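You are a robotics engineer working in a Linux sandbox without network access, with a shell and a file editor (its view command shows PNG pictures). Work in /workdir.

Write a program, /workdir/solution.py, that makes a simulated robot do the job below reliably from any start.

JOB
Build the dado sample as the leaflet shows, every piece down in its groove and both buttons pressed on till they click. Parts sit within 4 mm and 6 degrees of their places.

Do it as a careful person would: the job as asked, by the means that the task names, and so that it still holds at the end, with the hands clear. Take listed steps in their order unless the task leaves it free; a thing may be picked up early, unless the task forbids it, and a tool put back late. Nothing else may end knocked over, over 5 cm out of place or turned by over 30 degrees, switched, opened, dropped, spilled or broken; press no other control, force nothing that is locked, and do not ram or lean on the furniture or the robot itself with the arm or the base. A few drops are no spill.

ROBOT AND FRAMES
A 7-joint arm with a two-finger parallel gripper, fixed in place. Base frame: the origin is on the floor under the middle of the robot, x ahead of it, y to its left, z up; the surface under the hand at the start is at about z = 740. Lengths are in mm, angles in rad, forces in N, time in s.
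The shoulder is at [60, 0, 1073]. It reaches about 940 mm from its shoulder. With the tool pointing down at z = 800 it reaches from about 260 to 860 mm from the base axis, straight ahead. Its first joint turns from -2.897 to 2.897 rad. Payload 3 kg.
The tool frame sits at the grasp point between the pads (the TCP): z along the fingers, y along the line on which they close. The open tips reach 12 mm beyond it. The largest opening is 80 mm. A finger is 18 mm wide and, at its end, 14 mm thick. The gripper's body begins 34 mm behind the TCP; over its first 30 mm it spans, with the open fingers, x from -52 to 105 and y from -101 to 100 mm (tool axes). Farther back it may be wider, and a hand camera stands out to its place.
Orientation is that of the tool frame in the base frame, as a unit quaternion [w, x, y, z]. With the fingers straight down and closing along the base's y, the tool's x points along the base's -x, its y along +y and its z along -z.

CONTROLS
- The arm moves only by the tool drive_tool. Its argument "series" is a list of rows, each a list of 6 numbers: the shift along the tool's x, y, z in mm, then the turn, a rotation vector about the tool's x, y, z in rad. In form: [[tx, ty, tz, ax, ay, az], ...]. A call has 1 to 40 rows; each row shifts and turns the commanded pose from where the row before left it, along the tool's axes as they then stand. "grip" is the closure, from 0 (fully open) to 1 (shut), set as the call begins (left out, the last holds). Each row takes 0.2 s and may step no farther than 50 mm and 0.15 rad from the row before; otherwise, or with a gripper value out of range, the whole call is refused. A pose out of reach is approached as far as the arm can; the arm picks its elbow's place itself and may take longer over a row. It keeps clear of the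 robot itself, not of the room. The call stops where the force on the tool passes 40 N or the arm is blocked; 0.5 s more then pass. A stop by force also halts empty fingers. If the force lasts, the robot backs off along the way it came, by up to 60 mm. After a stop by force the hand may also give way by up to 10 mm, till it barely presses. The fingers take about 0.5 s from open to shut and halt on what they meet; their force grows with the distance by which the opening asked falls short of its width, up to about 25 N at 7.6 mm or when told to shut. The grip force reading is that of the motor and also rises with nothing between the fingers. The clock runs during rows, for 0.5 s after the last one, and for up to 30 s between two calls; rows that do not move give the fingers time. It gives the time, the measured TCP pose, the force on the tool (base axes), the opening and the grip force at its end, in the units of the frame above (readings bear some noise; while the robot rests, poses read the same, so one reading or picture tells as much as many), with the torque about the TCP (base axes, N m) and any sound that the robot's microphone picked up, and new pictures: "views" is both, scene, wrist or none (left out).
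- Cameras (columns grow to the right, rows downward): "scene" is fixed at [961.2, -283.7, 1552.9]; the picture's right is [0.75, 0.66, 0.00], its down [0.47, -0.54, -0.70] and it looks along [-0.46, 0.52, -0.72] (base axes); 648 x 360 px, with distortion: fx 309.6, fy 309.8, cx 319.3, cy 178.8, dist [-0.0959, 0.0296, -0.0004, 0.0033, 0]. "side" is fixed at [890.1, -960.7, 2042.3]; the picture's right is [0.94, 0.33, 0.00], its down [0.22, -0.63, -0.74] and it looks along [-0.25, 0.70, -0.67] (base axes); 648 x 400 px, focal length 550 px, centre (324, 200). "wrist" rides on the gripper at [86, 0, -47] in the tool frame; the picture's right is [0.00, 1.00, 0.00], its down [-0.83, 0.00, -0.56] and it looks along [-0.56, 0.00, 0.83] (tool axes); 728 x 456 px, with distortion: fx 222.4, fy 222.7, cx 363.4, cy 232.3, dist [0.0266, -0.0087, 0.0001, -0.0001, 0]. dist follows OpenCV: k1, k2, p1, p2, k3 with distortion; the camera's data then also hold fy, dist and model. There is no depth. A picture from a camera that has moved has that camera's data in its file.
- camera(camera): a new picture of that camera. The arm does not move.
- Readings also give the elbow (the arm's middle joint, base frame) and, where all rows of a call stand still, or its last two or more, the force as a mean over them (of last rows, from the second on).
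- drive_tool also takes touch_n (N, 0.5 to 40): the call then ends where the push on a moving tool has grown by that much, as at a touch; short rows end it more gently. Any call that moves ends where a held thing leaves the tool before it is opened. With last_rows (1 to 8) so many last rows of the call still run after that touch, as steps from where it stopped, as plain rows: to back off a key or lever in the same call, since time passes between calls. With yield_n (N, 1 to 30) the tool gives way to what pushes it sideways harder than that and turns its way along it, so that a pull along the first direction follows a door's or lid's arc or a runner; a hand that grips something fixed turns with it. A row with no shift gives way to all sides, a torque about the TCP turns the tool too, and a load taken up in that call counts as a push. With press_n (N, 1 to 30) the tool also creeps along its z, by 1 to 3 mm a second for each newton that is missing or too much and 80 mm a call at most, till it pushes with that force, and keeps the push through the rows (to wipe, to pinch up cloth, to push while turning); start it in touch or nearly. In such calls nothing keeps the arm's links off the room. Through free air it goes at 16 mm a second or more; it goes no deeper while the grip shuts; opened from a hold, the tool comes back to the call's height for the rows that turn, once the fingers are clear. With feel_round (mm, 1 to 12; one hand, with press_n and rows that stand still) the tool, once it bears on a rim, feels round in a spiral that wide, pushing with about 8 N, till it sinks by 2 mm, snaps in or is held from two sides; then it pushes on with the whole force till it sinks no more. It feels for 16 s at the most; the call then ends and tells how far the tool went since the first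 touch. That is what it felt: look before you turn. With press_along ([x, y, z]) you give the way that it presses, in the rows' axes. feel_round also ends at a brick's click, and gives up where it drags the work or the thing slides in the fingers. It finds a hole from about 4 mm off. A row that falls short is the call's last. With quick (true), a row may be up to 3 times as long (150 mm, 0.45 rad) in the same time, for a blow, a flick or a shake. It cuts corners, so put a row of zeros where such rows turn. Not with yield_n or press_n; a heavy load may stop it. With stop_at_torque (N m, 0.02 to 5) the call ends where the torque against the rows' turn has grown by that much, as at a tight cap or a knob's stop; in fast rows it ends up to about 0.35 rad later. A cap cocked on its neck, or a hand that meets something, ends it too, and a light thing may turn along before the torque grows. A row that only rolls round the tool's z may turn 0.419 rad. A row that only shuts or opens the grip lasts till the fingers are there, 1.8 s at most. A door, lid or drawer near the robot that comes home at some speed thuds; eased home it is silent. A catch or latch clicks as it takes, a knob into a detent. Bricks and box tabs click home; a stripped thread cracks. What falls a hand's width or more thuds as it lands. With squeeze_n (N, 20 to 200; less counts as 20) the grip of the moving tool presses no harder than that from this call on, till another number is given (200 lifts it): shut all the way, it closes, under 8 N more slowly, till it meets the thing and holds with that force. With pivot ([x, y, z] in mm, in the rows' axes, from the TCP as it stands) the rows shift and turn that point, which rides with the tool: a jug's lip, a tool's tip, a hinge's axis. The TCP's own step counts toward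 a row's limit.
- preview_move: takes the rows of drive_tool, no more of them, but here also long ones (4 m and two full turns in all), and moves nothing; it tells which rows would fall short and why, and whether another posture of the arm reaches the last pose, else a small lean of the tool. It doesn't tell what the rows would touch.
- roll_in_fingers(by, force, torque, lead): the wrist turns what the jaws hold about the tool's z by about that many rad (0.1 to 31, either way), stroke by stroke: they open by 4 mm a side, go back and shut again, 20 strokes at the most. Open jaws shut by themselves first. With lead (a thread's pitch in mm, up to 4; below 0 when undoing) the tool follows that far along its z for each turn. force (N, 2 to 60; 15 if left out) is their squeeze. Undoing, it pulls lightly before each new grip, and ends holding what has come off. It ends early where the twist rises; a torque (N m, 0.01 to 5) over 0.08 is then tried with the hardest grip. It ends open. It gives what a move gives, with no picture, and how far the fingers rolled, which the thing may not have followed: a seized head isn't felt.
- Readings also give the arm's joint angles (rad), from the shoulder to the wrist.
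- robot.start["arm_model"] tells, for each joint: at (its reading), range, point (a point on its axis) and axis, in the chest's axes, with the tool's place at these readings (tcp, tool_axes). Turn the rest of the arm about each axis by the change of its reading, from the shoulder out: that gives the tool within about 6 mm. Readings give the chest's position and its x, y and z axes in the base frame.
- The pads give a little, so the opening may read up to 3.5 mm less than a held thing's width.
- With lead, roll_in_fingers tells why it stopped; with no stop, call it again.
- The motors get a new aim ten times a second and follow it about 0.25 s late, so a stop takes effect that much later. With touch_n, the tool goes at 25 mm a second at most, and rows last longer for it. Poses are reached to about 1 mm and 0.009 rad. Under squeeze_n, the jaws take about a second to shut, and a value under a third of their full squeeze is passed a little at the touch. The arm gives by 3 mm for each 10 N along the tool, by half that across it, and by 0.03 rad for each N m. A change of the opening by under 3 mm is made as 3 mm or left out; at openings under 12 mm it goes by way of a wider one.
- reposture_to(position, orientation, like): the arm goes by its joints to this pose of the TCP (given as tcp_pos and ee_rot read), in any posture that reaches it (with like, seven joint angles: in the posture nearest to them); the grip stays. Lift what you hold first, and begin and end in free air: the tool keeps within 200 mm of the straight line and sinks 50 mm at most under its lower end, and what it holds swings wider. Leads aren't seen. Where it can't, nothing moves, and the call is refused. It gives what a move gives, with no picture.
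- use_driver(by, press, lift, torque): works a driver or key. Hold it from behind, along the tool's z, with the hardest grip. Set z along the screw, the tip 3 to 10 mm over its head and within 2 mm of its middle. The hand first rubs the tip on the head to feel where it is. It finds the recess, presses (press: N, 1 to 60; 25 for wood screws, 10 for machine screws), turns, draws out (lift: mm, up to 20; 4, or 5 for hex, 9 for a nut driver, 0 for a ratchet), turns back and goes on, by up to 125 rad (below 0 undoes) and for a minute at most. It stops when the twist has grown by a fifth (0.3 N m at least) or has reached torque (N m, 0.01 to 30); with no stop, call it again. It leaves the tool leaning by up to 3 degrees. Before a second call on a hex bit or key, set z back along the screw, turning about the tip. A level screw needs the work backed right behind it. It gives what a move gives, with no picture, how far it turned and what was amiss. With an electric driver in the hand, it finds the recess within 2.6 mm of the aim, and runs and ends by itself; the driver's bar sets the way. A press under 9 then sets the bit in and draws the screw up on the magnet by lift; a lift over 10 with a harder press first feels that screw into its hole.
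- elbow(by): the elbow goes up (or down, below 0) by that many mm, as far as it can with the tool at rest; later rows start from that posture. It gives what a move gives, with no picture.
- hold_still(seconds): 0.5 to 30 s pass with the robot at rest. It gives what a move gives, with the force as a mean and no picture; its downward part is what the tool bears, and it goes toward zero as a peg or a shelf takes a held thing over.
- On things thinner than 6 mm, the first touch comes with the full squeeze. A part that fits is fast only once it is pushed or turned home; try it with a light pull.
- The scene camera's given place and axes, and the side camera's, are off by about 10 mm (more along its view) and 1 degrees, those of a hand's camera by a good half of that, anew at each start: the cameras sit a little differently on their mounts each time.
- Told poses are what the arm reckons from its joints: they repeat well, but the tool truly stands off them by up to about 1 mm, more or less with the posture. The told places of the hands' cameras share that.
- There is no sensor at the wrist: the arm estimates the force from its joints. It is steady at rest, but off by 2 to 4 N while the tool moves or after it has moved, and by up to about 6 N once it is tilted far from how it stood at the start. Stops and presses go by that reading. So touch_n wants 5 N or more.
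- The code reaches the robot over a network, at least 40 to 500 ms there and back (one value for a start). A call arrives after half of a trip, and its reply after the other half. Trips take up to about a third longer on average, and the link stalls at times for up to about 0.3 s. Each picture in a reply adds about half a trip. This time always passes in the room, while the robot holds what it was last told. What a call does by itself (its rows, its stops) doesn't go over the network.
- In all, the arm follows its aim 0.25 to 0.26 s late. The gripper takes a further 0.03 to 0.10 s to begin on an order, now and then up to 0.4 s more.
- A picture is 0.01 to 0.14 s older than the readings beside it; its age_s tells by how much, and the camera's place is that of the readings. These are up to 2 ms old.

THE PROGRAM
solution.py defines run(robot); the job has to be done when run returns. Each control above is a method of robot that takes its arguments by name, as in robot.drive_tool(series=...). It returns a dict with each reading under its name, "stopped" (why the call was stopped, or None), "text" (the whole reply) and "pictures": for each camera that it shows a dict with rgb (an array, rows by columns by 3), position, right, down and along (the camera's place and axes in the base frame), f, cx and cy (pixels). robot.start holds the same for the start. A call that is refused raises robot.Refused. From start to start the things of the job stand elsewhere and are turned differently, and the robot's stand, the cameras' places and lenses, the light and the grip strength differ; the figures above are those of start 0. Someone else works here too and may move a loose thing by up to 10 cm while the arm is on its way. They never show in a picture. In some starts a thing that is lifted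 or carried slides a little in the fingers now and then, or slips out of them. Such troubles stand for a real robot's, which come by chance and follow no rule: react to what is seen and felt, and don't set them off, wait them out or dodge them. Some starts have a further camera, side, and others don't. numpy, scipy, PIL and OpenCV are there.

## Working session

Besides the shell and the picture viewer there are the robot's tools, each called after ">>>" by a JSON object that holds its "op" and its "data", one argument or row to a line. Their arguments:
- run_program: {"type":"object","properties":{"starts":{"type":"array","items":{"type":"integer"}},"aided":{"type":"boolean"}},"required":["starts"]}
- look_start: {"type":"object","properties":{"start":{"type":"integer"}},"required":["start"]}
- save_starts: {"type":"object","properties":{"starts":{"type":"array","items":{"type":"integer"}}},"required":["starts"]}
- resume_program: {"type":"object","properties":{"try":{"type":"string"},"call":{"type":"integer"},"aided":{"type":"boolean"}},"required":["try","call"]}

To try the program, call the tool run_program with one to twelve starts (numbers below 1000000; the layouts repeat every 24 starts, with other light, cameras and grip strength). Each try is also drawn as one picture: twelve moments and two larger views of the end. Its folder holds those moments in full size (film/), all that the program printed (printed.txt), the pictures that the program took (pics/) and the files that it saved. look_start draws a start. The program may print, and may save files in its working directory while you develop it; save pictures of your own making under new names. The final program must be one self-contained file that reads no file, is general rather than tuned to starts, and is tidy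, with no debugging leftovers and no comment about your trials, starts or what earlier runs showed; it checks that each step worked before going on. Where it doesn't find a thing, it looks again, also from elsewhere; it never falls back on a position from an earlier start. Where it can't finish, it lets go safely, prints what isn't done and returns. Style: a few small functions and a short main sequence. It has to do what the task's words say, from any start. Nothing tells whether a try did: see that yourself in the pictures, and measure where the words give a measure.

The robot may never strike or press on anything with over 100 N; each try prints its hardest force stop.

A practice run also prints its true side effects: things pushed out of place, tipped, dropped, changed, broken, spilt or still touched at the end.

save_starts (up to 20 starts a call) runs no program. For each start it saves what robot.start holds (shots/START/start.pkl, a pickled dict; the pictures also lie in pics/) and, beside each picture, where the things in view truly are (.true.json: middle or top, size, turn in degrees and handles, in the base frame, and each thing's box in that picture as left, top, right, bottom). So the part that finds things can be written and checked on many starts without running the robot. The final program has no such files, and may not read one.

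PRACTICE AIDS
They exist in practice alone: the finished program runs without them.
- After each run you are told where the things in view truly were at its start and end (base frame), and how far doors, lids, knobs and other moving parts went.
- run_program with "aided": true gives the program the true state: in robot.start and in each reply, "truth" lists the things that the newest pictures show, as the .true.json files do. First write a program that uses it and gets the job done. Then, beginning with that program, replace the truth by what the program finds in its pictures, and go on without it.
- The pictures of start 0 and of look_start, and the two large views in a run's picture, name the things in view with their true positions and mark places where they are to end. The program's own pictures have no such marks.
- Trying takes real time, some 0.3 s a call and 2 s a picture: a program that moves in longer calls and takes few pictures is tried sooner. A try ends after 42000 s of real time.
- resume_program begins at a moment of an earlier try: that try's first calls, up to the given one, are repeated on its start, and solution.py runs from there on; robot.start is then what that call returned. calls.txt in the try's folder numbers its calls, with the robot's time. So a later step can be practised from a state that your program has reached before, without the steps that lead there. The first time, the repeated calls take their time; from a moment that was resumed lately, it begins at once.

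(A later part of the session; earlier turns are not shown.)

>>> {"op": "run_program", "data": {
  "starts": [59,61,67,68,69,72,73,74,75,76,77,78]
}}

```text
start 59: the program ran to its end; ended at 2932 s after 1980 calls; force stops 0; side effects: none; picture: runs/043_start59/film.png
truly, at the start (base frame, mm): beadboard middle [286.0, 378.0, 813.0], turned -45.0 degrees; beadboard middle [329.0, 421.0, 813.0], turned -45.0 degrees; beadboard middle [371.0, 463.0, 813.0], turned -45.0 degrees; beadboard middle [414.0, 505.0, 813.0], turned -45.0 degrees; fluted post middle [103.0, 581.0, 758.0], turned -43.0 degrees; plinth block middle [163.0, 422.0, 783.0], turned -139.0 degrees; beadboard middle [661.0, 3.0, 813.0], turned -45.0 degrees; beadboard middle [704.0, 46.0, 813.0], turned -45.0 degrees; beadboard middle [746.0, 88.0, 813.0], turned -45.0 degrees; beadboard middle [788.0, 131.0, 813.0], turned -45.0 degrees; fluted post middle [963.0, 51.0, 829.0], turned 7.0 degrees; plinth block middle [760.0, 324.0, 771.0], turned 81.0 degrees; skirting board middle [550.0, 267.0, 776.0], turned -45.0 degrees; shoe moulding middle [519.0, 236.0, 761.0], turned -45.0 degrees; grooved top rail middle [485.0, 202.0, 766.0], turned -45.0 degrees; chair rail middle [391.0, 186.0, 761.0], turned 131.0 degrees
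truly, at the end (base frame, mm): beadboard middle [652.0, 296.0, 831.0], turned -45.0 degrees; beadboard middle [551.0, 397.0, 831.0], turned -45.0 degrees; beadboard middle [705.0, 243.0, 831.0], turned -45.0 degrees; beadboard middle [526.0, 422.0, 831.0], turned -45.0 degrees; fluted post middle [505.0, 443.0, 849.0], turned 135.0 degrees; plinth block middle [706.0, 203.0, 803.0], turned -46.0 degrees; beadboard middle [626.0, 321.0, 831.0], turned -45.0 degrees; beadboard middle [601.0, 346.0, 831.0], turned -45.0 degrees; beadboard middle [677.0, 271.0, 831.0], turned -45.0 degrees; beadboard middle [576.0, 372.0, 831.0], turned -45.0 degrees; fluted post middle [726.0, 222.0, 849.0], turned -45.0 degrees; plinth block middle [486.0, 423.0, 803.0], turned 135.0 degrees; skirting board middle [604.0, 321.0, 796.0], turned -45.0 degrees; shoe moulding middle [592.0, 308.0, 786.0], turned -45.0 degrees; grooved top rail middle [615.0, 334.0, 896.0], turned 135.0 degrees; chair rail middle [612.0, 329.0, 919.0], turned -45.0 degrees
Trying again: the held thing left the tool; the commanded pose is now the measured one
Trying again: the beadboard doesn't go in
Trying again: the beadboard doesn't sit in its place
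Trying again: a beadboard isn't to be found
The sample is built and both buttons have clicked.

start 61: the program ran to its end; ended at 1590 s after 1074 calls; force stops 0; side effects: none; picture: runs/043_start61/film.png
truly, at the start (base frame, mm): beadboard middle [286.0, 378.0, 813.0], turned -45.0 degrees; beadboard middle [329.0, 421.0, 813.0], turned -45.0 degrees; beadboard middle [371.0, 463.0, 813.0], turned -45.0 degrees; beadboard middle [414.0, 506.0, 813.0], turned -45.0 degrees; fluted post middle [194.0, 502.0, 841.0], turned 178.0 degrees; plinth block middle [296.0, 324.0, 783.0], turned -145.0 degrees; beadboard middle [661.0, 4.0, 813.0], turned -45.0 degrees; beadboard middle [704.0, 46.0, 813.0], turned -45.0 degrees; beadboard middle [746.0, 88.0, 813.0], turned -45.0 degrees; beadboard middle [788.0, 131.0, 813.0], turned -45.0 degrees; fluted post middle [892.0, 145.0, 841.0], turned 89.0 degrees; plinth block middle [944.0, 26.0, 771.0], turned -79.0 degrees; skirting board middle [550.0, 267.0, 776.0], turned -45.0 degrees; shoe moulding middle [519.0, 236.0, 761.0], turned -45.0 degrees; grooved top rail middle [485.0, 202.0, 766.0], turned -45.0 degrees; chair rail middle [427.0, 128.0, 755.0], turned -45.0 degrees
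truly, at the end (base frame, mm): beadboard middle [577.0, 371.0, 831.0], turned -45.0 degrees; beadboard middle [552.0, 396.0, 831.0], turned -45.0 degrees; beadboard middle [678.0, 270.0, 831.0], turned -45.0 degrees; beadboard middle [526.0, 421.0, 831.0], turned -45.0 degrees; fluted post middle [505.0, 443.0, 849.0], turned 135.0 degrees; plinth block middle [486.0, 423.0, 803.0], turned 135.0 degrees; beadboard middle [653.0, 295.0, 831.0], turned -45.0 degrees; beadboard middle [627.0, 321.0, 831.0], turned -45.0 degrees; beadboard middle [705.0, 243.0, 831.0], turned -45.0 degrees; beadboard middle [602.0, 346.0, 831.0], turned -45.0 degrees; fluted post middle [726.0, 222.0, 849.0], turned 135.0 degrees; plinth block middle [706.0, 203.0, 803.0], turned -45.0 degrees; skirting board middle [605.0, 320.0, 796.0], turned -45.0 degrees; shoe moulding middle [593.0, 308.0, 786.0], turned -45.0 degrees; grooved top rail middle [614.0, 333.0, 896.0], turned -45.0 degrees; chair rail middle [612.0, 329.0, 919.0], turned -45.0 degrees
The sample is built and both buttons have clicked.

start 67: the program ran to its end; ended at 2124 s after 1136 calls; force stops 0; side effects: none; picture: runs/043_start67/film.png
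truly, at the start (base frame, mm): beadboard middle [251.0, 484.0, 813.0], turned -45.0 degrees; beadboard middle [294.0, 527.0, 813.0], turned -45.0 degrees; beadboard middle [336.0, 569.0, 813.0], turned -45.0 degrees; beadboard middle [378.0, 612.0, 813.0], turned -45.0 degrees; fluted post middle [166.0, 607.0, 841.0], turned 75.0 degrees; plinth block middle [138.0, 525.0, 783.0], turned -21.0 degrees; beadboard middle [626.0, 109.0, 813.0], turned -45.0 degrees; beadboard middle [668.0, 152.0, 813.0], turned -45.0 degrees; beadboard middle [711.0, 194.0, 813.0], turned -45.0 degrees; beadboard middle [753.0, 237.0, 813.0], turned -45.0 degrees; fluted post middle [636.0, 202.0, 841.0], turned -107.0 degrees; plinth block middle [773.0, 368.0, 771.0], turned 59.0 degrees; skirting board middle [515.0, 373.0, 776.0], turned -45.0 degrees; shoe moulding middle [484.0, 342.0, 761.0], turned -45.0 degrees; grooved top rail middle [450.0, 308.0, 766.0], turned -45.0 degrees; chair rail middle [503.0, 132.0, 760.0], turned -38.0 degrees
truly, at the end (base frame, mm): beadboard middle [541.0, 478.0, 831.0], turned -45.0 degrees; beadboard middle [516.0, 503.0, 831.0], turned -45.0 degrees; beadboard middle [669.0, 349.0, 831.0], turned -45.0 degrees; beadboard middle [490.0, 528.0, 831.0], turned -45.0 degrees; fluted post middle [470.0, 549.0, 849.0], turned -45.0 degrees; plinth block middle [671.0, 309.0, 803.0], turned -45.0 degrees; beadboard middle [617.0, 402.0, 831.0], turned -44.0 degrees; beadboard middle [591.0, 427.0, 831.0], turned -45.0 degrees; beadboard middle [643.0, 375.0, 831.0], turned -45.0 degrees; beadboard middle [566.0, 452.0, 831.0], turned -45.0 degrees; fluted post middle [690.0, 328.0, 849.0], turned 134.0 degrees; plinth block middle [450.0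, 530.0, 803.0], turned 134.0 degrees; skirting board middle [569.0, 426.0, 796.0], turned -45.0 degrees; shoe moulding middle [557.0, 414.0, 786.0], turned -45.0 degrees; grooved top rail middle [579.0, 439.0, 896.0], turned -45.0 degrees; chair rail middle [576.0, 435.0, 919.0], turned -45.0 degrees
Trying again: stopped in row 7: the held thing left the tool; the commanded pose is now the measured one
Trying again: the beadboard doesn't come up
Trying again: the held thing left the tool; the commanded pose is now the measured one
The sample is built and both buttons have clicked.

start 68: the program ran to its end; ended at 1628 s after 925 calls; force stops 0; side effects: none; picture: runs/043_start68/film.png
truly, at the start (base frame, mm): beadboard middle [145.0, 520.0, 813.0], turned -45.0 degrees; beadboard middle [188.0, 562.0, 813.0], turned -45.0 degrees; beadboard middle [230.0, 605.0, 813.0], turned -45.0 degrees; beadboard middle [272.0, 647.0, 813.0], turned -45.0 degrees; fluted post middle [52.0, 581.0, 841.0], turned -45.0 degrees; plinth block middle [199.0, 456.0, 783.0], turned -27.0 degrees; beadboard middle [520.0, 145.0, 813.0], turned -45.0 degrees; beadboard middle [562.0, 187.0, 813.0], turned -45.0 degrees; beadboard middle [605.0, 230.0, 813.0], turned -45.0 degrees; beadboard middle [647.0, 272.0, 813.0], turned -45.0 degrees; fluted post middle [647.0, 455.0, 829.0], turned 98.0 degrees; plinth block middle [553.0, 64.0, 783.0], turned -4.0 degrees; skirting board middle [409.0, 409.0, 776.0], turned -45.0 degrees; shoe moulding middle [378.0, 378.0, 761.0], turned -45.0 degrees; grooved top rail middle [344.0, 344.0, 766.0], turned -45.0 degrees; chair rail middle [319.0, 266.0, 761.0], turned 131.0 degrees
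truly, at the end (base frame, mm): beadboard middle [435.0, 513.0, 831.0], turned -45.0 degrees; beadboard middle [410.0, 538.0, 831.0], turned -45.0 degrees; beadboard middle [563.0, 384.0, 831.0], turned -45.0 degrees; beadboard middle [384.0, 563.0, 831.0], turned -45.0 degrees; fluted post middle [584.0, 363.0, 849.0], turned 135.0 degrees; plinth block middle [345.0, 565.0, 803.0], turned 135.0 degrees; beadboard middle [510.0, 437.0, 831.0], turned -45.0 degrees; beadboard middle [485.0, 463.0, 831.0], turned -45.0 degrees; beadboard middle [535.0, 412.0, 831.0], turned -45.0 degrees; beadboard middle [460.0, 488.0, 831.0], turned -45.0 degrees; fluted post middle [363.0, 584.0, 849.0], turned -45.0 degrees; plinth block middle [565.0, 344.0, 803.0], turned -45.0 degrees; skirting board middle [463.0, 462.0, 796.0], turned -45.0 degrees; shoe moulding middle [451.0, 450.0, 786.0], turned -45.0 degrees; grooved top rail middle [473.0, 474.0, 896.0], turned -45.0 degrees; chair rail middle [470.0, 471.0, 919.0], turned -45.0 degrees
Trying again: the beadboard doesn't sit in its place
The sample is built and both buttons have clicked.

start 69: the program ran to its end; ended at 2064 s after 1465 calls; force stops 6, the hardest at 55 N; side effects: none; picture: runs/043_start69/film.png
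truly, at the start (base frame, mm): beadboard middle [322.0, 414.0, 813.0], turned -45.0 degrees; beadboard middle [364.0, 456.0, 813.0], turned -45.0 degrees; beadboard middle [407.0, 499.0, 813.0], turned -45.0 degrees; beadboard middle [449.0, 541.0, 813.0], turned -45.0 degrees; fluted post middle [242.0, 710.0, 755.0], turned 27.0 degrees; plinth block middle [264.0, 423.0, 783.0], turned 109.0 degrees; beadboard middle [697.0, 39.0, 813.0], turned -45.0 degrees; beadboard middle [739.0, 81.0, 813.0], turned -45.0 degrees; beadboard middle [781.0, 124.0, 813.0], turned -45.0 degrees; beadboard middle [824.0, 166.0, 813.0], turned -45.0 degrees; fluted post middle [777.0, -66.0, 841.0], turned 178.0 degrees; plinth block middle [801.0, 77.0, 783.0], turned 38.0 degrees; skirting board middle [585.0, 303.0, 776.0], turned -45.0 degrees; shoe moulding middle [554.0, 272.0, 761.0], turned -45.0 degrees; grooved top rail middle [549.0, 218.0, 766.0], turned 136.0 degrees; chair rail middle [479.0, 196.0, 761.0], turned -45.0 degrees
truly, at the end (base frame, mm): beadboard middle [612.0, 406.0, 831.0], turned -45.0 degrees; beadboard middle [587.0, 431.0, 831.0], turned -45.0 degrees; beadboard middle [714.0, 305.0, 831.0], turned -45.0 degrees; beadboard middle [561.0, 457.0, 831.0], turned -46.0 degrees; fluted post middle [541.0, 478.0, 849.0], turned -45.0 degrees; plinth block middle [521.0, 459.0, 803.0], turned 135.0 degrees; beadboard middle [688.0, 331.0, 831.0], turned -45.0 degrees; beadboard middle [662.0, 356.0, 831.0], turned -45.0 degrees; beadboard middle [740.0, 279.0, 831.0], turned -45.0 degrees; beadboard middle [637.0, 381.0, 831.0], turned -45.0 degrees; fluted post middle [761.0, 258.0, 849.0], turned -45.0 degrees; plinth block middle [741.0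, 239.0, 803.0], turned -45.0 degrees; skirting board middle [639.0, 356.0, 796.0], turned -45.0 degrees; shoe moulding middle [626.0, 345.0, 786.0], turned -45.0 degrees; grooved top rail middle [651.0, 368.0, 896.0], turned -45.0 degrees; chair rail middle [647.0, 365.0, 919.0], turned -45.0 degrees
Trying again: stopped in row 6: the held thing left the tool; the commanded pose is now the measured one
Trying again: stopped in row 6: the force on the tool passed its limit at 47 N (the readings are from after the stop); the commanded pose is now the measured one
Trying again: stopped in row 6: the force on the tool passed its limit at 47 N (the readings are from after the stop); the commanded pose is now the measured one
Trying again: stopped in row 6: the force on the tool passed its limit at 52 N (the readings are from after the stop); the commanded pose is now the measured one
Trying again: stopped in row 6: the force on the tool passed its limit at 47 N (the readings are from after the stop); the commanded pose is now the measured one
Trying again: stopped in row 6: the force on the tool passed its limit at 55 N (the readings are from after the stop); the commanded pose is now the measured one
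Trying again: stopped in row 6: the force on the tool passed its limit at 51 N (the readings are from after the stop); the commanded pose is now the measured one
Trying again: the beadboard doesn't come up
Trying again: the beadboard doesn't come up
The sample is built and both buttons have clicked.

start 72: the program ran to its end; ended at 1427 s after 951 calls; force stops 0; side effects: none; picture: runs/043_start72/film.png
truly, at the start (base frame, mm): beadboard middle [251.0, 414.0, 813.0], turned -45.0 degrees; beadboard middle [294.0, 456.0, 813.0], turned -45.0 degrees; beadboard middle [336.0, 498.0, 813.0], turned -45.0 degrees; beadboard middle [378.0, 541.0, 813.0], turned -45.0 degrees; fluted post middle [381.0, 647.0, 841.0], turned 50.0 degrees; plinth block middle [209.0, 475.0, 783.0], turned 130.0 degrees; beadboard middle [626.0, 39.0, 813.0], turned -45.0 degrees; beadboard middle [668.0, 81.0, 813.0], turned -45.0 degrees; beadboard middle [711.0, 124.0, 813.0], turned -45.0 degrees; beadboard middle [753.0, 166.0, 813.0], turned -45.0 degrees; fluted post middle [792.0, 270.0, 829.0], turned 122.0 degrees; plinth block middle [845.0, 173.0, 783.0], turned 131.0 degrees; skirting board middle [515.0, 303.0, 776.0], turned -45.0 degrees; shoe moulding middle [484.0, 271.0, 761.0], turned -45.0 degrees; grooved top rail middle [450.0, 237.0, 766.0], turned -45.0 degrees; chair rail middle [408.0, 196.0, 761.0], turned -45.0 degrees
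truly, at the end (base frame, mm): beadboard middle [515.0, 432.0, 831.0], turned -45.0 degrees; beadboard middle [591.0, 356.0, 831.0], turned -45.0 degrees; beadboard middle [642.0, 306.0, 831.0], turned -46.0 degrees; beadboard middle [490.0, 457.0, 831.0], turned -45.0 degrees; fluted post middle [470.0, 478.0, 849.0], turned -45.0 degrees; plinth block middle [450.0, 459.0, 803.0], turned -45.0 degrees; beadboard middle [616.0, 331.0, 831.0], turned -45.0 degrees; beadboard middle [566.0, 382.0, 831.0], turned -45.0 degrees; beadboard middle [669.0, 279.0, 831.0], turned -45.0 degrees; beadboard middle [541.0, 407.0, 831.0], turned -45.0 degrees; fluted post middle [690.0, 258.0, 849.0], turned 136.0 degrees; plinth block middle [671.0, 239.0, 803.0], turned -44.0 degrees; skirting board middle [568.0, 356.0, 796.0], turned -45.0 degrees; shoe moulding middle [557.0, 343.0, 786.0], turned -45.0 degrees; grooved top rail middle [580.0, 369.0, 896.0], turned -45.0 degrees; chair rail middle [576.0, 365.0, 919.0], turned -45.0 degrees
The sample is built and both buttons have clicked.

start 73: the program ran to its end; ended at 1506 s after 970 calls; force stops 0; side effects: none; picture: runs/043_start73/film.png
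truly, at the start (base frame, mm): beadboard middle [216.0, 449.0, 813.0], turned -45.0 degrees; beadboard middle [258.0, 491.0, 813.0], turned -45.0 degrees; beadboard middle [301.0, 534.0, 813.0], turned -45.0 degrees; beadboard middle [343.0, 576.0, 813.0], turned -45.0 degrees; fluted post middle [106.0, 544.0, 841.0], turned 35.0 degrees; plinth block middle [264.0, 421.0, 783.0], turned -151.0 degrees; beadboard middle [590.0, 74.0, 813.0], turned -45.0 degrees; beadboard middle [633.0, 117.0, 813.0], turned -45.0 degrees; beadboard middle [675.0, 159.0, 813.0], turned -45.0 degrees; beadboard middle [718.0, 201.0, 813.0], turned -45.0 degrees; fluted post middle [592.0, -12.0, 841.0], turned -70.0 degrees; plinth block middle [659.0, 59.0, 783.0], turned -9.0 degrees; skirting board middle [479.0, 338.0, 776.0], turned -45.0 degrees; shoe moulding middle [448.0, 307.0, 761.0], turned -45.0 degrees; grooved top rail middle [414.0, 273.0, 766.0], turned -45.0 degrees; chair rail middle [216.0, 312.0, 749.0], turned 136.0 degrees
truly, at the end (base frame, mm): beadboard middle [505.0, 442.0, 831.0], turned -45.0 degrees; beadboard middle [480.0, 467.0, 831.0], turned -45.0 degrees; beadboard middle [633.0, 314.0, 831.0], turned -45.0 degrees; beadboard middle [455.0, 493.0, 831.0], turned -45.0 degrees; fluted post middle [434.0, 513.0, 849.0], turned 135.0 degrees; plinth block middle [415.0, 494.0, 803.0], turned 135.0 degrees; beadboard middle [556.0, 392.0, 831.0], turned -45.0 degrees; beadboard middle [531.0, 417.0, 831.0], turned -45.0 degrees; beadboard middle [581.0, 367.0, 831.0], turned -46.0 degrees; beadboard middle [607.0, 341.0, 831.0], turned -45.0 degrees; fluted post middle [655.0, 293.0, 849.0], turned 135.0 degrees; plinth block middle [636.0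, 273.0, 803.0], turned -45.0 degrees; skirting board middle [534.0, 391.0, 796.0], turned -45.0 degrees; shoe moulding middle [522.0, 379.0, 786.0], turned -45.0 degrees; grooved top rail middle [544.0, 404.0, 896.0], turned -45.0 degrees; chair rail middle [541.0, 400.0, 919.0], turned -45.0 degrees
The sample is built and both buttons have clicked.

start 74: the program ran to its end; ended at 1903 s after 986 calls; force stops 0; side effects: none; picture: runs/043_start74/film.png
truly, at the start (base frame, mm): beadboard middle [216.0, 449.0, 813.0], turned -45.0 degrees; beadboard middle [258.0, 491.0, 813.0], turned -45.0 degrees; beadboard middle [301.0, 534.0, 813.0], turned -45.0 degrees; beadboard middle [343.0, 576.0, 813.0], turned -45.0 degrees; fluted post middle [291.0, 727.0, 841.0], turned 168.0 degrees; plinth block middle [150.0, 519.0, 783.0], turned -44.0 degrees; beadboard middle [590.0, 74.0, 813.0], turned -45.0 degrees; beadboard middle [633.0, 117.0, 813.0], turned -45.0 degrees; beadboard middle [675.0, 159.0, 813.0], turned -45.0 degrees; beadboard middle [718.0, 201.0, 813.0], turned -45.0 degrees; fluted post middle [871.0, 133.0, 841.0], turned -128.0 degrees; plinth block middle [655.0, -47.0, 783.0], turned 105.0 degrees; skirting board middle [479.0, 338.0, 776.0], turned -45.0 degrees; shoe moulding middle [448.0, 307.0, 761.0], turned -45.0 degrees; grooved top rail middle [414.0, 273.0, 766.0], turned -45.0 degrees; chair rail middle [373.0, 231.0, 761.0], turned -45.0 degrees
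truly, at the end (base frame, mm): beadboard middle [506.0, 441.0, 831.0], turned -45.0 degrees; beadboard middle [481.0, 466.0, 831.0], turned -45.0 degrees; beadboard middle [607.0, 341.0, 831.0], turned -45.0 degrees; beadboard middle [456.0, 492.0, 831.0], turned -45.0 degrees; fluted post middle [434.0, 513.0, 849.0], turned 135.0 degrees; plinth block middle [415.0, 494.0, 803.0], turned -45.0 degrees; beadboard middle [582.0, 366.0, 831.0], turned -45.0 degrees; beadboard middle [557.0, 391.0, 831.0], turned -45.0 degrees; beadboard middle [633.0, 314.0, 831.0], turned -45.0 degrees; beadboard middle [532.0, 416.0, 831.0], turned -45.0 degrees; fluted post middle [655.0, 293.0, 849.0], turned -45.0 degrees; plinth block middle [635.0, 274.0, 803.0], turned -45.0 degrees; skirting board middle [534.0, 391.0, 796.0], turned -45.0 degrees; shoe moulding middle [522.0, 379.0, 786.0], turned -45.0 degrees; grooved top rail middle [546.0, 403.0, 896.0], turned -45.0 degrees; chair rail middle [542.0, 399.0, 919.0], turned -45.0 degrees
The sample is built and both buttons have clicked.

start 75: the program ran to its end; ended at 1556 s after 884 calls; force stops 0; side effects: none; picture: runs/043_start75/film.png
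truly, at the start (base frame, mm): beadboard middle [216.0, 449.0, 813.0], turned -45.0 degrees; beadboard middle [258.0, 491.0, 813.0], turned -45.0 degrees; beadboard middle [301.0, 534.0, 813.0], turned -45.0 degrees; beadboard middle [343.0, 576.0, 813.0], turned -45.0 degrees; fluted post middle [151.0, 504.0, 841.0], turned 94.0 degrees; plinth block middle [402.0, 624.0, 783.0], turned -144.0 degrees; beadboard middle [590.0, 74.0, 813.0], turned -45.0 degrees; beadboard middle [633.0, 117.0, 813.0], turned -45.0 degrees; beadboard middle [675.0, 159.0, 813.0], turned -45.0 degrees; beadboard middle [718.0, 201.0, 813.0], turned -45.0 degrees; fluted post middle [791.0, 200.0, 841.0], turned 27.0 degrees; plinth block middle [584.0, 172.0, 783.0], turned 33.0 degrees; skirting board middle [479.0, 338.0, 776.0], turned -45.0 degrees; shoe moulding middle [448.0, 307.0, 761.0], turned -45.0 degrees; grooved top rail middle [414.0, 273.0, 766.0], turned -45.0 degrees; chair rail middle [373.0, 231.0, 761.0], turned -45.0 degrees
truly, at the end (base frame, mm): beadboard middle [506.0, 441.0, 831.0], turned -45.0 degrees; beadboard middle [481.0, 467.0, 831.0], turned -45.0 degrees; beadboard middle [608.0, 340.0, 831.0], turned -44.0 degrees; beadboard middle [455.0, 492.0, 831.0], turned -45.0 degrees; fluted post middle [434.0, 513.0, 849.0], turned -45.0 degrees; plinth block middle [415.0, 494.0, 803.0], turned 135.0 degrees; beadboard middle [582.0, 366.0, 831.0], turned -46.0 degrees; beadboard middle [557.0, 391.0, 831.0], turned -45.0 degrees; beadboard middle [634.0, 314.0, 831.0], turned -45.0 degrees; beadboard middle [531.0, 416.0, 831.0], turned -45.0 degrees; fluted post middle [655.0, 293.0, 849.0], turned 135.0 degrees; plinth block middle [636.0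, 274.0, 803.0], turned 135.0 degrees; skirting board middle [533.0, 391.0, 796.0], turned -45.0 degrees; shoe moulding middle [522.0, 379.0, 786.0], turned -45.0 degrees; grooved top rail middle [545.0, 402.0, 896.0], turned -45.0 degrees; chair rail middle [541.0, 400.0, 919.0], turned -45.0 degrees
The sample is built and both buttons have clicked.

start 76: the program ran to its end; ended at 2013 s after 1213 calls; force stops 0; side effects: none; picture: runs/043_start76/film.png
truly, at the start (base frame, mm): beadboard middle [357.0, 449.0, 813.0], turned -45.0 degrees; beadboard middle [400.0, 491.0, 813.0], turned -45.0 degrees; beadboard middle [442.0, 534.0, 813.0], turned -45.0 degrees; beadboard middle [484.0, 576.0, 813.0], turned -45.0 degrees; fluted post middle [250.0, 737.0, 758.0], turned -47.0 degrees; plinth block middle [311.0, 507.0, 783.0], turned 56.0 degrees; beadboard middle [732.0, 74.0, 813.0], turned -45.0 degrees; beadboard middle [774.0, 117.0, 813.0], turned -45.0 degrees; beadboard middle [817.0, 159.0, 813.0], turned -45.0 degrees; beadboard middle [859.0, 201.0, 813.0], turned -45.0 degrees; fluted post middle [753.0, 207.0, 841.0], turned 82.0 degrees; plinth block middle [725.0, 143.0, 783.0], turned 13.0 degrees; skirting board middle [621.0, 338.0, 776.0], turned -45.0 degrees; shoe moulding middle [590.0, 307.0, 761.0], turned -45.0 degrees; grooved top rail middle [556.0, 273.0, 766.0], turned -45.0 degrees; chair rail middle [514.0, 231.0, 761.0], turned -45.0 degrees
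truly, at the end (base frame, mm): beadboard middle [647.0, 442.0, 831.0], turned -45.0 degrees; beadboard middle [622.0, 467.0, 831.0], turned -45.0 degrees; beadboard middle [749.0, 340.0, 831.0], turned -46.0 degrees; beadboard middle [597.0, 492.0, 831.0], turned -45.0 degrees; fluted post middle [796.0, 293.0, 849.0], turned -45.0 degrees; plinth block middle [557.0, 494.0, 803.0], turned 135.0 degrees; beadboard middle [723.0, 366.0, 831.0], turned -45.0 degrees; beadboard middle [697.0, 392.0, 831.0], turned -45.0 degrees; beadboard middle [775.0, 314.0, 831.0], turned -45.0 degrees; beadboard middle [672.0, 417.0, 831.0], turned -45.0 degrees; fluted post middle [576.0, 513.0, 849.0], turned -45.0 degrees; plinth block middle [777.0, 274.0, 803.0], turned 135.0 degrees; skirting board middle [674.0, 392.0, 796.0], turned -45.0 degrees; shoe moulding middle [663.0, 379.0, 786.0], turned -45.0 degrees; grooved top rail middle [685.0, 403.0, 896.0], turned 135.0 degrees; chair rail middle [682.0, 399.0, 919.0], turned -45.0 degrees
REFUSED it found no way there; nothing moved [ 0.8  0.8  0.1  1.1  0.5  1.7 -1.6] [1.382, 1.194, 0.04, 0.405, -0.178, 1.648, -0.929]
Trying again: there is no way for the arm
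Trying again: stopped in row 5: the held thing left the tool; the commanded pose is now the measured one
Trying again: the held thing left the tool; the commanded pose is now the measured one
Trying again: the held thing left the tool; the commanded pose is now the measured one
The sample is built and both buttons have clicked.

start 77: the program ran to its end; ended at 1327 s after 885 calls; force stops 0; side effects: none; picture: runs/043_start77/film.png
truly, at the start (base frame, mm): beadboard middle [322.0, 484.0, 813.0], turned -45.0 degrees; beadboard middle [364.0, 527.0, 813.0], turned -45.0 degrees; beadboard middle [407.0, 569.0, 813.0], turned -45.0 degrees; beadboard middle [449.0, 612.0, 813.0], turned -45.0 degrees; fluted post middle [380.0, 619.0, 841.0], turned -38.0 degrees; plinth block middle [195.0, 628.0, 771.0], turned 73.0 degrees; beadboard middle [697.0, 110.0, 813.0], turned -45.0 degrees; beadboard middle [739.0, 152.0, 813.0], turned -45.0 degrees; beadboard middle [781.0, 194.0, 813.0], turned -45.0 degrees; beadboard middle [824.0, 237.0, 813.0], turned -45.0 degrees; fluted post middle [897.0, 90.0, 841.0], turned -146.0 degrees; plinth block middle [609.0, 54.0, 771.0], turned 8.0 degrees; skirting board middle [585.0, 373.0, 776.0], turned -45.0 degrees; shoe moulding middle [566.0, 320.0, 761.0], turned -43.0 degrees; grooved top rail middle [520.0, 308.0, 766.0], turned -45.0 degrees; chair rail middle [479.0, 267.0, 761.0], turned -45.0 degrees
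truly, at the end (base frame, mm): beadboard middle [612.0, 478.0, 831.0], turned -45.0 degrees; beadboard middle [586.0, 503.0, 831.0], turned -45.0 degrees; beadboard middle [714.0, 376.0, 831.0], turned -46.0 degrees; beadboard middle [561.0, 528.0, 831.0], turned -45.0 degrees; fluted post middle [540.0, 549.0, 849.0], turned -45.0 degrees; plinth block middle [521.0, 529.0, 803.0], turned -46.0 degrees; beadboard middle [687.0, 402.0, 831.0], turned -45.0 degrees; beadboard middle [662.0, 427.0, 831.0], turned -45.0 degrees; beadboard middle [740.0, 349.0, 831.0], turned -45.0 degrees; beadboard middle [637.0, 453.0, 831.0], turned -45.0 degrees; fluted post middle [761.0, 328.0, 849.0], turned 135.0 degrees; plinth block middle [742.0, 309.0, 803.0], turned -45.0 degrees; skirting board middle [640.0, 427.0, 796.0], turned -45.0 degrees; shoe moulding middle [628.0, 414.0, 786.0], turned -45.0 degrees; grooved top rail middle [650.0, 439.0, 896.0], turned -45.0 degrees; chair rail middle [647.0, 436.0, 919.0], turned -45.0 degrees
The sample is built and both buttons have clicked.

start 78: the program ran to its end; ended at 1943 s after 1139 calls; force stops 0; side effects: none; picture: runs/043_start78/film.png
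truly, at the start (base frame, mm): beadboard middle [251.0, 414.0, 813.0], turned -45.0 degrees; beadboard middle [293.0, 456.0, 813.0], turned -45.0 degrees; beadboard middle [336.0, 499.0, 813.0], turned -45.0 degrees; beadboard middle [378.0, 541.0, 813.0], turned -45.0 degrees; fluted post middle [81.0, 633.0, 755.0], turned -139.0 degrees; plinth block middle [184.0, 661.0, 748.0], turned -163.0 degrees; beadboard middle [626.0, 39.0, 813.0], turned -45.0 degrees; beadboard middle [668.0, 81.0, 813.0], turned -45.0 degrees; beadboard middle [711.0, 124.0, 813.0], turned -45.0 degrees; beadboard middle [753.0, 166.0, 813.0], turned -45.0 degrees; fluted post middle [690.0, -1.0, 841.0], turned 82.0 degrees; plinth block middle [528.0, 66.0, 783.0], turned -73.0 degrees; skirting board middle [515.0, 303.0, 776.0], turned -45.0 degrees; shoe moulding middle [484.0, 272.0, 761.0], turned -45.0 degrees; grooved top rail middle [421.0, 279.0, 766.0], turned 137.0 degrees; chair rail middle [323.0, 230.0, 758.0], turned 129.0 degrees
truly, at the end (base frame, mm): beadboard middle [541.0, 406.0, 831.0], turned -45.0 degrees; beadboard middle [516.0, 431.0, 831.0], turned -45.0 degrees; beadboard middle [643.0, 305.0, 831.0], turned -46.0 degrees; beadboard middle [491.0, 457.0, 831.0], turned -45.0 degrees; fluted post middle [470.0, 478.0, 849.0], turned 135.0 degrees; plinth block middle [450.0, 459.0, 803.0], turned 135.0 degrees; beadboard middle [617.0, 331.0, 831.0], turned -45.0 degrees; beadboard middle [592.0, 356.0, 831.0], turned -45.0 degrees; beadboard middle [669.0, 278.0, 831.0], turned -44.0 degrees; beadboard middle [566.0, 381.0, 831.0], turned -45.0 degrees; fluted post middle [690.0, 258.0, 849.0], turned -45.0 degrees; plinth block middle [671.0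, 239.0, 803.0], turned -45.0 degrees; skirting board middle [569.0, 356.0, 796.0], turned -45.0 degrees; shoe moulding middle [557.0, 344.0, 786.0], turned -45.0 degrees; grooved top rail middle [579.0, 368.0, 896.0], turned 135.0 degrees; chair rail middle [577.0, 364.0, 919.0], turned -45.0 degrees
Trying again: the skirting board has slid too far in the fingers
The sample is built and both buttons have clicked.
```

```bash
cd /workdir; grep -n "Trying again" runs/043_start69/log.txt | cut -c1-150; grep -n "passed its limit" runs/043_start69/calls.log | cut -c1-260 | head
```

```text
124:Trying again: stopped in row 6: the held thing left the tool; the commanded pose is now the measured one
132:Trying again: stopped in row 6: the force on the tool passed its limit at 47 N (the readings are from after the stop); the commanded pose is now t
137:Trying again: stopped in row 6: the force on the tool passed its limit at 47 N (the readings are from after the stop); the commanded pose is now t
142:Trying again: stopped in row 6: the force on the tool passed its limit at 52 N (the readings are from after the stop); the commanded pose is now t
147:Trying again: stopped in row 6: the force on the tool passed its limit at 47 N (the readings are from after the stop); the commanded pose is now t
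152:Trying again: stopped in row 6: the force on the tool passed its limit at 55 N (the readings are from after the stop); the commanded pose is now t
157:Trying again: stopped in row 6: the force on the tool passed its limit at 51 N (the readings are from after the stop); the commanded pose is now t
219:Trying again: the beadboard doesn't come up
228:Trying again: the beadboard doesn't come up
543:620 912.7 drive 6 [-109.7    1.5   50.9] {} q 0.55 0.48 0.13 2.11 1.23 1.23 0.61 at [369.8, 453.8, 882.9] F [1.1, -0.5, -1.2] w 79.9 stopped in row 6: the force on the tool passed its limit at 47 N (the 
570:653 951.3 drive 6 [-109.7   -0.1   50.2] {} q 0.53 0.48 0.15 2.11 1.22 1.22 0.61 at [370.4, 452.5, 883.5] F [1.5, -0.9, 0.1] w 79.9 stopped in row 6: the force on the tool passed its limit at 47 N (the 
630:726 1049.3 drive 6 [-109.1    1.5   50.5] {} q 0.53 0.49 0.14 2.10 1.22 1.23 0.63 at [371.1, 452.8, 881.6] F [2.3, 0.8, -0.2] w 79.9 stopped in row 6: the force on the tool passed its limit at 52 N (the 
657:759 1087.1 drive 6 [-109.5    1.8   50.4] {} q 0.53 0.48 0.15 2.11 1.22 1.22 0.62 at [370.8, 453.0, 882.2] F [1.3, -0.3, -2.0] w 79.9 stopped in row 6: the force on the tool passed its limit at 47 N (the 
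684:791 1125.2 drive 6 [-109.8    1.7   50.3] {} q 0.52 0.49 0.14 2.10 1.22 1.24 0.64 at [372.0, 452.3, 882.2] F [1.4, -1.3, -0.6] w 79.9 stopped in row 6: the force on the tool passed its limit at 55 N (the 
744:863 1222.2 drive 6 [-109.8    0.9   49.5] {} q 0.54 0.48 0.14 2.12 1.23 1.23 0.61 at [369.3, 452.8, 883.1] F [1.1, 0.5, -0.7] w 79.9 stopped in row 6: the force on the tool passed its limit at 51 N (the 
```

View /workdir/runs/043_start69/film.png

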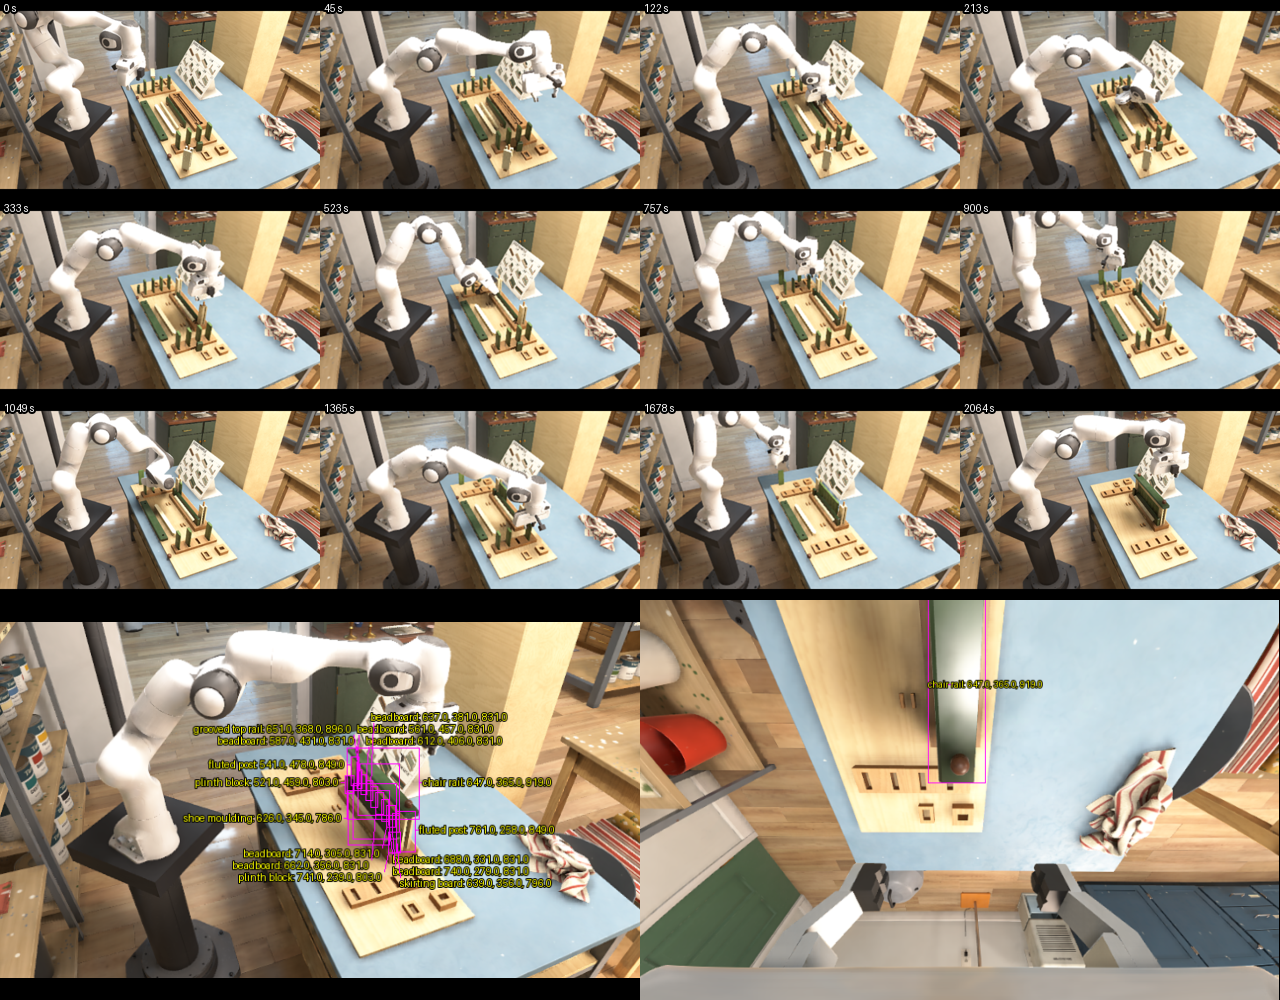

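```bash
cd /workdir && sed -n 115,172p runs/043_start69/log.txt | cut -c1-230; sed -n 535,546p runs/043_start69/calls.log | cut -c1-200
```

```text
 914  777    peck beadb 140 [0. 0.] [0.1 0.2 142.4|-2 0 -5] -> [0.1 0.0 16.7|-0 1 -3] 16.7 False
 916  778 #59 held beadb 0.00 [0.0 -0.0 0.0|0 -0 -0] hidden base 0.37 [0.4 0.0 0.0|-0 0 -1] [-0.2 0.2 -0.1|0 0 -1]
 922  785    peck beadb 12 [0. 0.] [0.1 0.2 14.6|1 1 -3] -> [-0.3 0.6 -0.2|1 1 -3] -0.2 True
 924  787 #60 after beadb None 0.00 [-0.0 0.0 0.0|-0 0 0] 0.00 -0.02 -0.02 -0.03 base 0.41 [0.2 0.2 -0.0|0 0 -1]
 927  794 #61 after beadb 0 0.52 [-0.4 0.0 0.1|-1 1 0] 0.52 0.09 0.16 0.41 base 0.40 [-0.0 0.3 -0.0|0 0 0]
 928  794    plan beadb lean 0/0 gap 11.0/7.0 at [ -2.   0. 111.] w12 @(-90,0,79) tilt 0 yaw 0
 931  800 #62 hover beadb 0.46 0.46 [-0.4 -0.2 0.0|-0 1 5]
 933  805    down beadb [-0.4 -0.4 -0.1|0 3 0] None 31.3
 934  806    grip beadb [-0.4 -0.4 -0.1|0 3 0] 12.1 28.7
Trying again: stopped in row 6: the held thing left the tool; the commanded pose is now the measured one
 950  831 #65 locate beadb 2.7 @(-313,-140,34) tilt 104 yaw 177 moved 56.1
 960  850 #68 locate beadb 2.8 @(-313,-140,34) tilt 104 yaw 179 moved 0.8
 978  873 #71 locate beadb 1.6 @(-265,-200,61) tilt 0 yaw 0 moved 0.3
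 982  882    base  0.38 [0.0 0.1 -0.0|0 0 -1]
 984  885    base  0.40 [-0.1 0.0 -0.0|0 0 -1]
 993  902 #74 locate beadb 2.7 @(-313,-140,33) tilt 104 yaw 176 moved 1.1
 995  902    plan beadb lean 66/-10 gap 5.8/12.0 at [  5.   0. 118.] w12 @(-90,0,79) tilt 0 yaw -0
Trying again: stopped in row 6: the force on the tool passed its limit at 47 N (the readings are from after the stop); the commanded pose is now the measured one
1004  920    base  0.41 [0.1 0.3 -0.0|0 0 -0]
1006  924    base  0.43 [-0.2 -0.0 -0.0|0 0 -1]
1015  941 #77 locate beadb 2.7 @(-313,-140,33) tilt 104 yaw 179 moved 0.3
1018  941    plan beadb lean 66/-10 gap 5.9/12.0 at [  5.   0. 118.] w12 @(-90,0,79) tilt 0 yaw -0
Trying again: stopped in row 6: the force on the tool passed its limit at 47 N (the readings are from after the stop); the commanded pose is now the measured one
1063 1019    base  0.38 [0.1 0.2 -0.0|0 0 -0]
1065 1022    base  0.39 [-0.1 0.0 -0.0|0 0 -1]
1074 1040 #80 locate beadb 2.7 @(-313,-140,33) tilt 104 yaw 176 moved 0.3
1076 1040    plan beadb lean 66/-10 gap 6.1/12.0 at [ -1.   0. 118.] w12 @(-90,0,79) tilt 0 yaw -0
Trying again: stopped in row 6: the force on the tool passed its limit at 52 N (the readings are from after the stop); the commanded pose is now the measured one
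1085 1057    base  0.40 [-0.0 0.3 -0.0|0 0 -1]
1088 1060    base  0.40 [-0.2 0.1 -0.0|0 0 -1]
1097 1077 #83 locate beadb 2.7 @(-314,-140,33) tilt 104 yaw 176 moved 0.5
1099 1077    plan beadb lean 66/-10 gap 6.3/12.0 at [ -1.   0. 118.] w12 @(-90,0,79) tilt 0 yaw -0
Trying again: stopped in row 6: the force on the tool passed its limit at 47 N (the readings are from after the stop); the commanded pose is now the measured one
1110 1095    base  0.37 [-0.0 0.3 -0.0|0 0 -0]
1112 1098    base  0.40 [-0.3 0.1 -0.0|0 0 -1]
1122 1115 #86 locate beadb 2.7 @(-313,-140,33) tilt 104 yaw 175 moved 0.4
1124 1115    plan beadb lean 66/-10 gap 6.2/12.0 at [ -1.   0. 118.] w12 @(-90,0,79) tilt 0 yaw -0
Trying again: stopped in row 6: the force on the tool passed its limit at 55 N (the readings are from after the stop); the commanded pose is now the measured one
1175 1191    base  0.39 [0.1 0.3 -0.0|0 0 -0]
1177 1194    base  0.41 [-0.3 0.0 -0.0|0 0 -1]
1187 1211 #89 locate beadb 2.6 @(-314,-140,33) tilt 104 yaw 176 moved 0.3
1189 1211    plan beadb lean 66/-10 gap 5.6/12.0 at [  5.   0. 118.] w12 @(-90,0,79) tilt 0 yaw -0
Trying again: stopped in row 6: the force on the tool passed its limit at 51 N (the readings are from after the stop); the commanded pose is now the measured one
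1201 1230    base  0.39 [0.1 0.4 -0.0|0 0 -0]
1203 1233    base  0.40 [-0.2 0.0 -0.0|0 0 -1]
1213 1250 #92 locate beadb 2.6 @(-313,-140,33) tilt 104 yaw 177 moved 0.5
1215 1250    plan beadb lean 66/-10 gap 6.2/12.0 at [ -1.   0. 118.] w12 @(-90,0,79) tilt 0 yaw -0
1221 1260 #93 hover beadb 0.38 0.39 [0.4 -0.1 -0.0|0 -1 -3]
1226 1266    down beadb [-0.3 -0.1 -0.4|-0 1 -3] None 31.9
1228 1267    grip beadb [-0.2 -0.0 -0.4|-1 -0 -3] 11.5 29.0
1240 1279 #94 held beadb 0.45 [0.1 -0.1 0.1|0 0 -1] 0.59/0.37/0.45 0.52/0.19/0.42 0.56/0.39/0.42 16.3 [-2.5 -0.1 1.7|-0 -19 -0] base 0.34 [0.1 0.1 0.0|0 -0 1] [-0.0 0.1 -0.1|0 -2 -3]
1251 1295    peck beadb 122 [0. 0.] [0.0 0.1 124.4|3 2 -1] -> [1.2 -0.3 16.5|1 -5 -1] 16.6 False
1253 1296 #95 held beadb 0.48 [0.1 0.0 0.0|1 0 -0] 0.55/0.27/0.48 0.53/0.15/0.44 0.54/0.08/0.45 16.0 [5.8 -0.0 11.8|0 -20 -0] base 0.37 [0.0 0.1 -0.0|-0 -0 1] [-0.1 -0.1 0.1|1 -2 -1]
1260 1303    peck beadb 12 [0. 0.] [0.2 0.1 14.4|2 -5 -0] -> [0.0 -0.0 -0.0|2 -5 -0] 0.1 True
1262 1306 #96 after beadb None 0.47 [0.8 -0.0 -0.5|3 -1 0] 0.47 0.41 0.35 0.35 base 0.38 [-0.3 0.1 -0.0|0 0 -1]
1263 1306    plan beadb lean 0/0 gap 12.0/12.0 at [ -2.   0. 111.] w12 @(-54,0,79) tilt 0 yaw -0
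1266 1311 #97 hover beadb 0.37 0.40 [-0.0 0.1 -0.0|0 0 9]
1268 1316    down beadb [-0.1 0.1 0.8|-2 2 2] None 31.7
611 898.4 drive 2 [ 0. -0. -0.] {} q 0.99 0.20 0.08 2.12 -0.01 0.98 0.10 at [317.2, 467.6, 945.0] F [-1.3, -0.8, -0.6] w 79.9 
612 899.9 repos 1 [0 0 0] {} q 1.05 0.20 0.02 2.14 -0.09 0.92 -0.46 at [332.3, 467.4, 944.0] F [-0.7, -0.5, -0.5] w 79.9 
613 901.4 repos 1 [0 0 0] {} q 0.99 0.20 0.06 2.15 -0.21 0.87 -1.00 at [346.5, 469.0, 945.1] F [-2.2, -1.0, 0.3] w 79.9 
614 902.4 drive 2 [-0.4 -0.5  0.2] {} q 1.00 0.20 0.07 2.14 -0.21 0.87 -1.00 at [346.4, 470.0, 944.3] F [-2.1, -0.9, 0.5] w 79.9 
616 906.4 drive 3 [  4.6  -0.  -27.7] {} q 0.99 0.16 0.07 2.12 -0.20 0.94 -1.01 at [346.5, 469.4, 972.5] F [-1.4, -0.5, -1.7] w 79.9 
617 908.0 repos 1 [0 0 0] {} q 0.90 0.19 0.04 2.14 0.28 1.05 -0.43 at [337.1, 435.4, 943.9] F [-1.0, -1.2, -0.7] w 79.9 
618 909.5 repos 1 [0 0 0] {} q 0.72 0.23 0.08 2.16 0.74 1.17 0.16 at [334.4, 434.5, 944.8] F [1.0, 0.0, -0.6] w 79.9 
619 911.1 repos 1 [0 0 0] {} q 0.55 0.27 0.11 2.17 1.20 1.28 0.75 at [368.1, 449.4, 973.3] F [1.9, -1.0, -2.0] w 79.9 
620 912.7 drive 6 [-109.7    1.5   50.9] {} q 0.55 0.48 0.13 2.11 1.23 1.23 0.61 at [369.8, 453.8, 882.9] F [1.1, -0.5, -1.2] w 79.9 stopped in row 6: the force on the tool passed its limit at 47 N (t
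622 913.5 drive 1 [0. 0. 0.] {'grip': 0.0012499999999999734} q 0.55 0.48 0.13 2.12 1.23 1.22 0.61 at [370.0, 453.7, 883.3] F [0.1, -0.2, -0.6] w 79.9 
623 914.9 drive 4 [ 54.9  -0.7 -24.1] {} q 0.54 0.35 0.14 2.15 1.21 1.27 0.70 at [369.9, 453.6, 943.8] F [1.0, 0.3, -1.9] w 79.9 
624 915.8 drive 2 [-0.  0.  0.] {} q 0.54 0.35 0.14 2.15 1.21 1.27 0.70 at [370.0, 453.6, 943.7] F [1.1, 0.3, -1.8] w 79.9 
```

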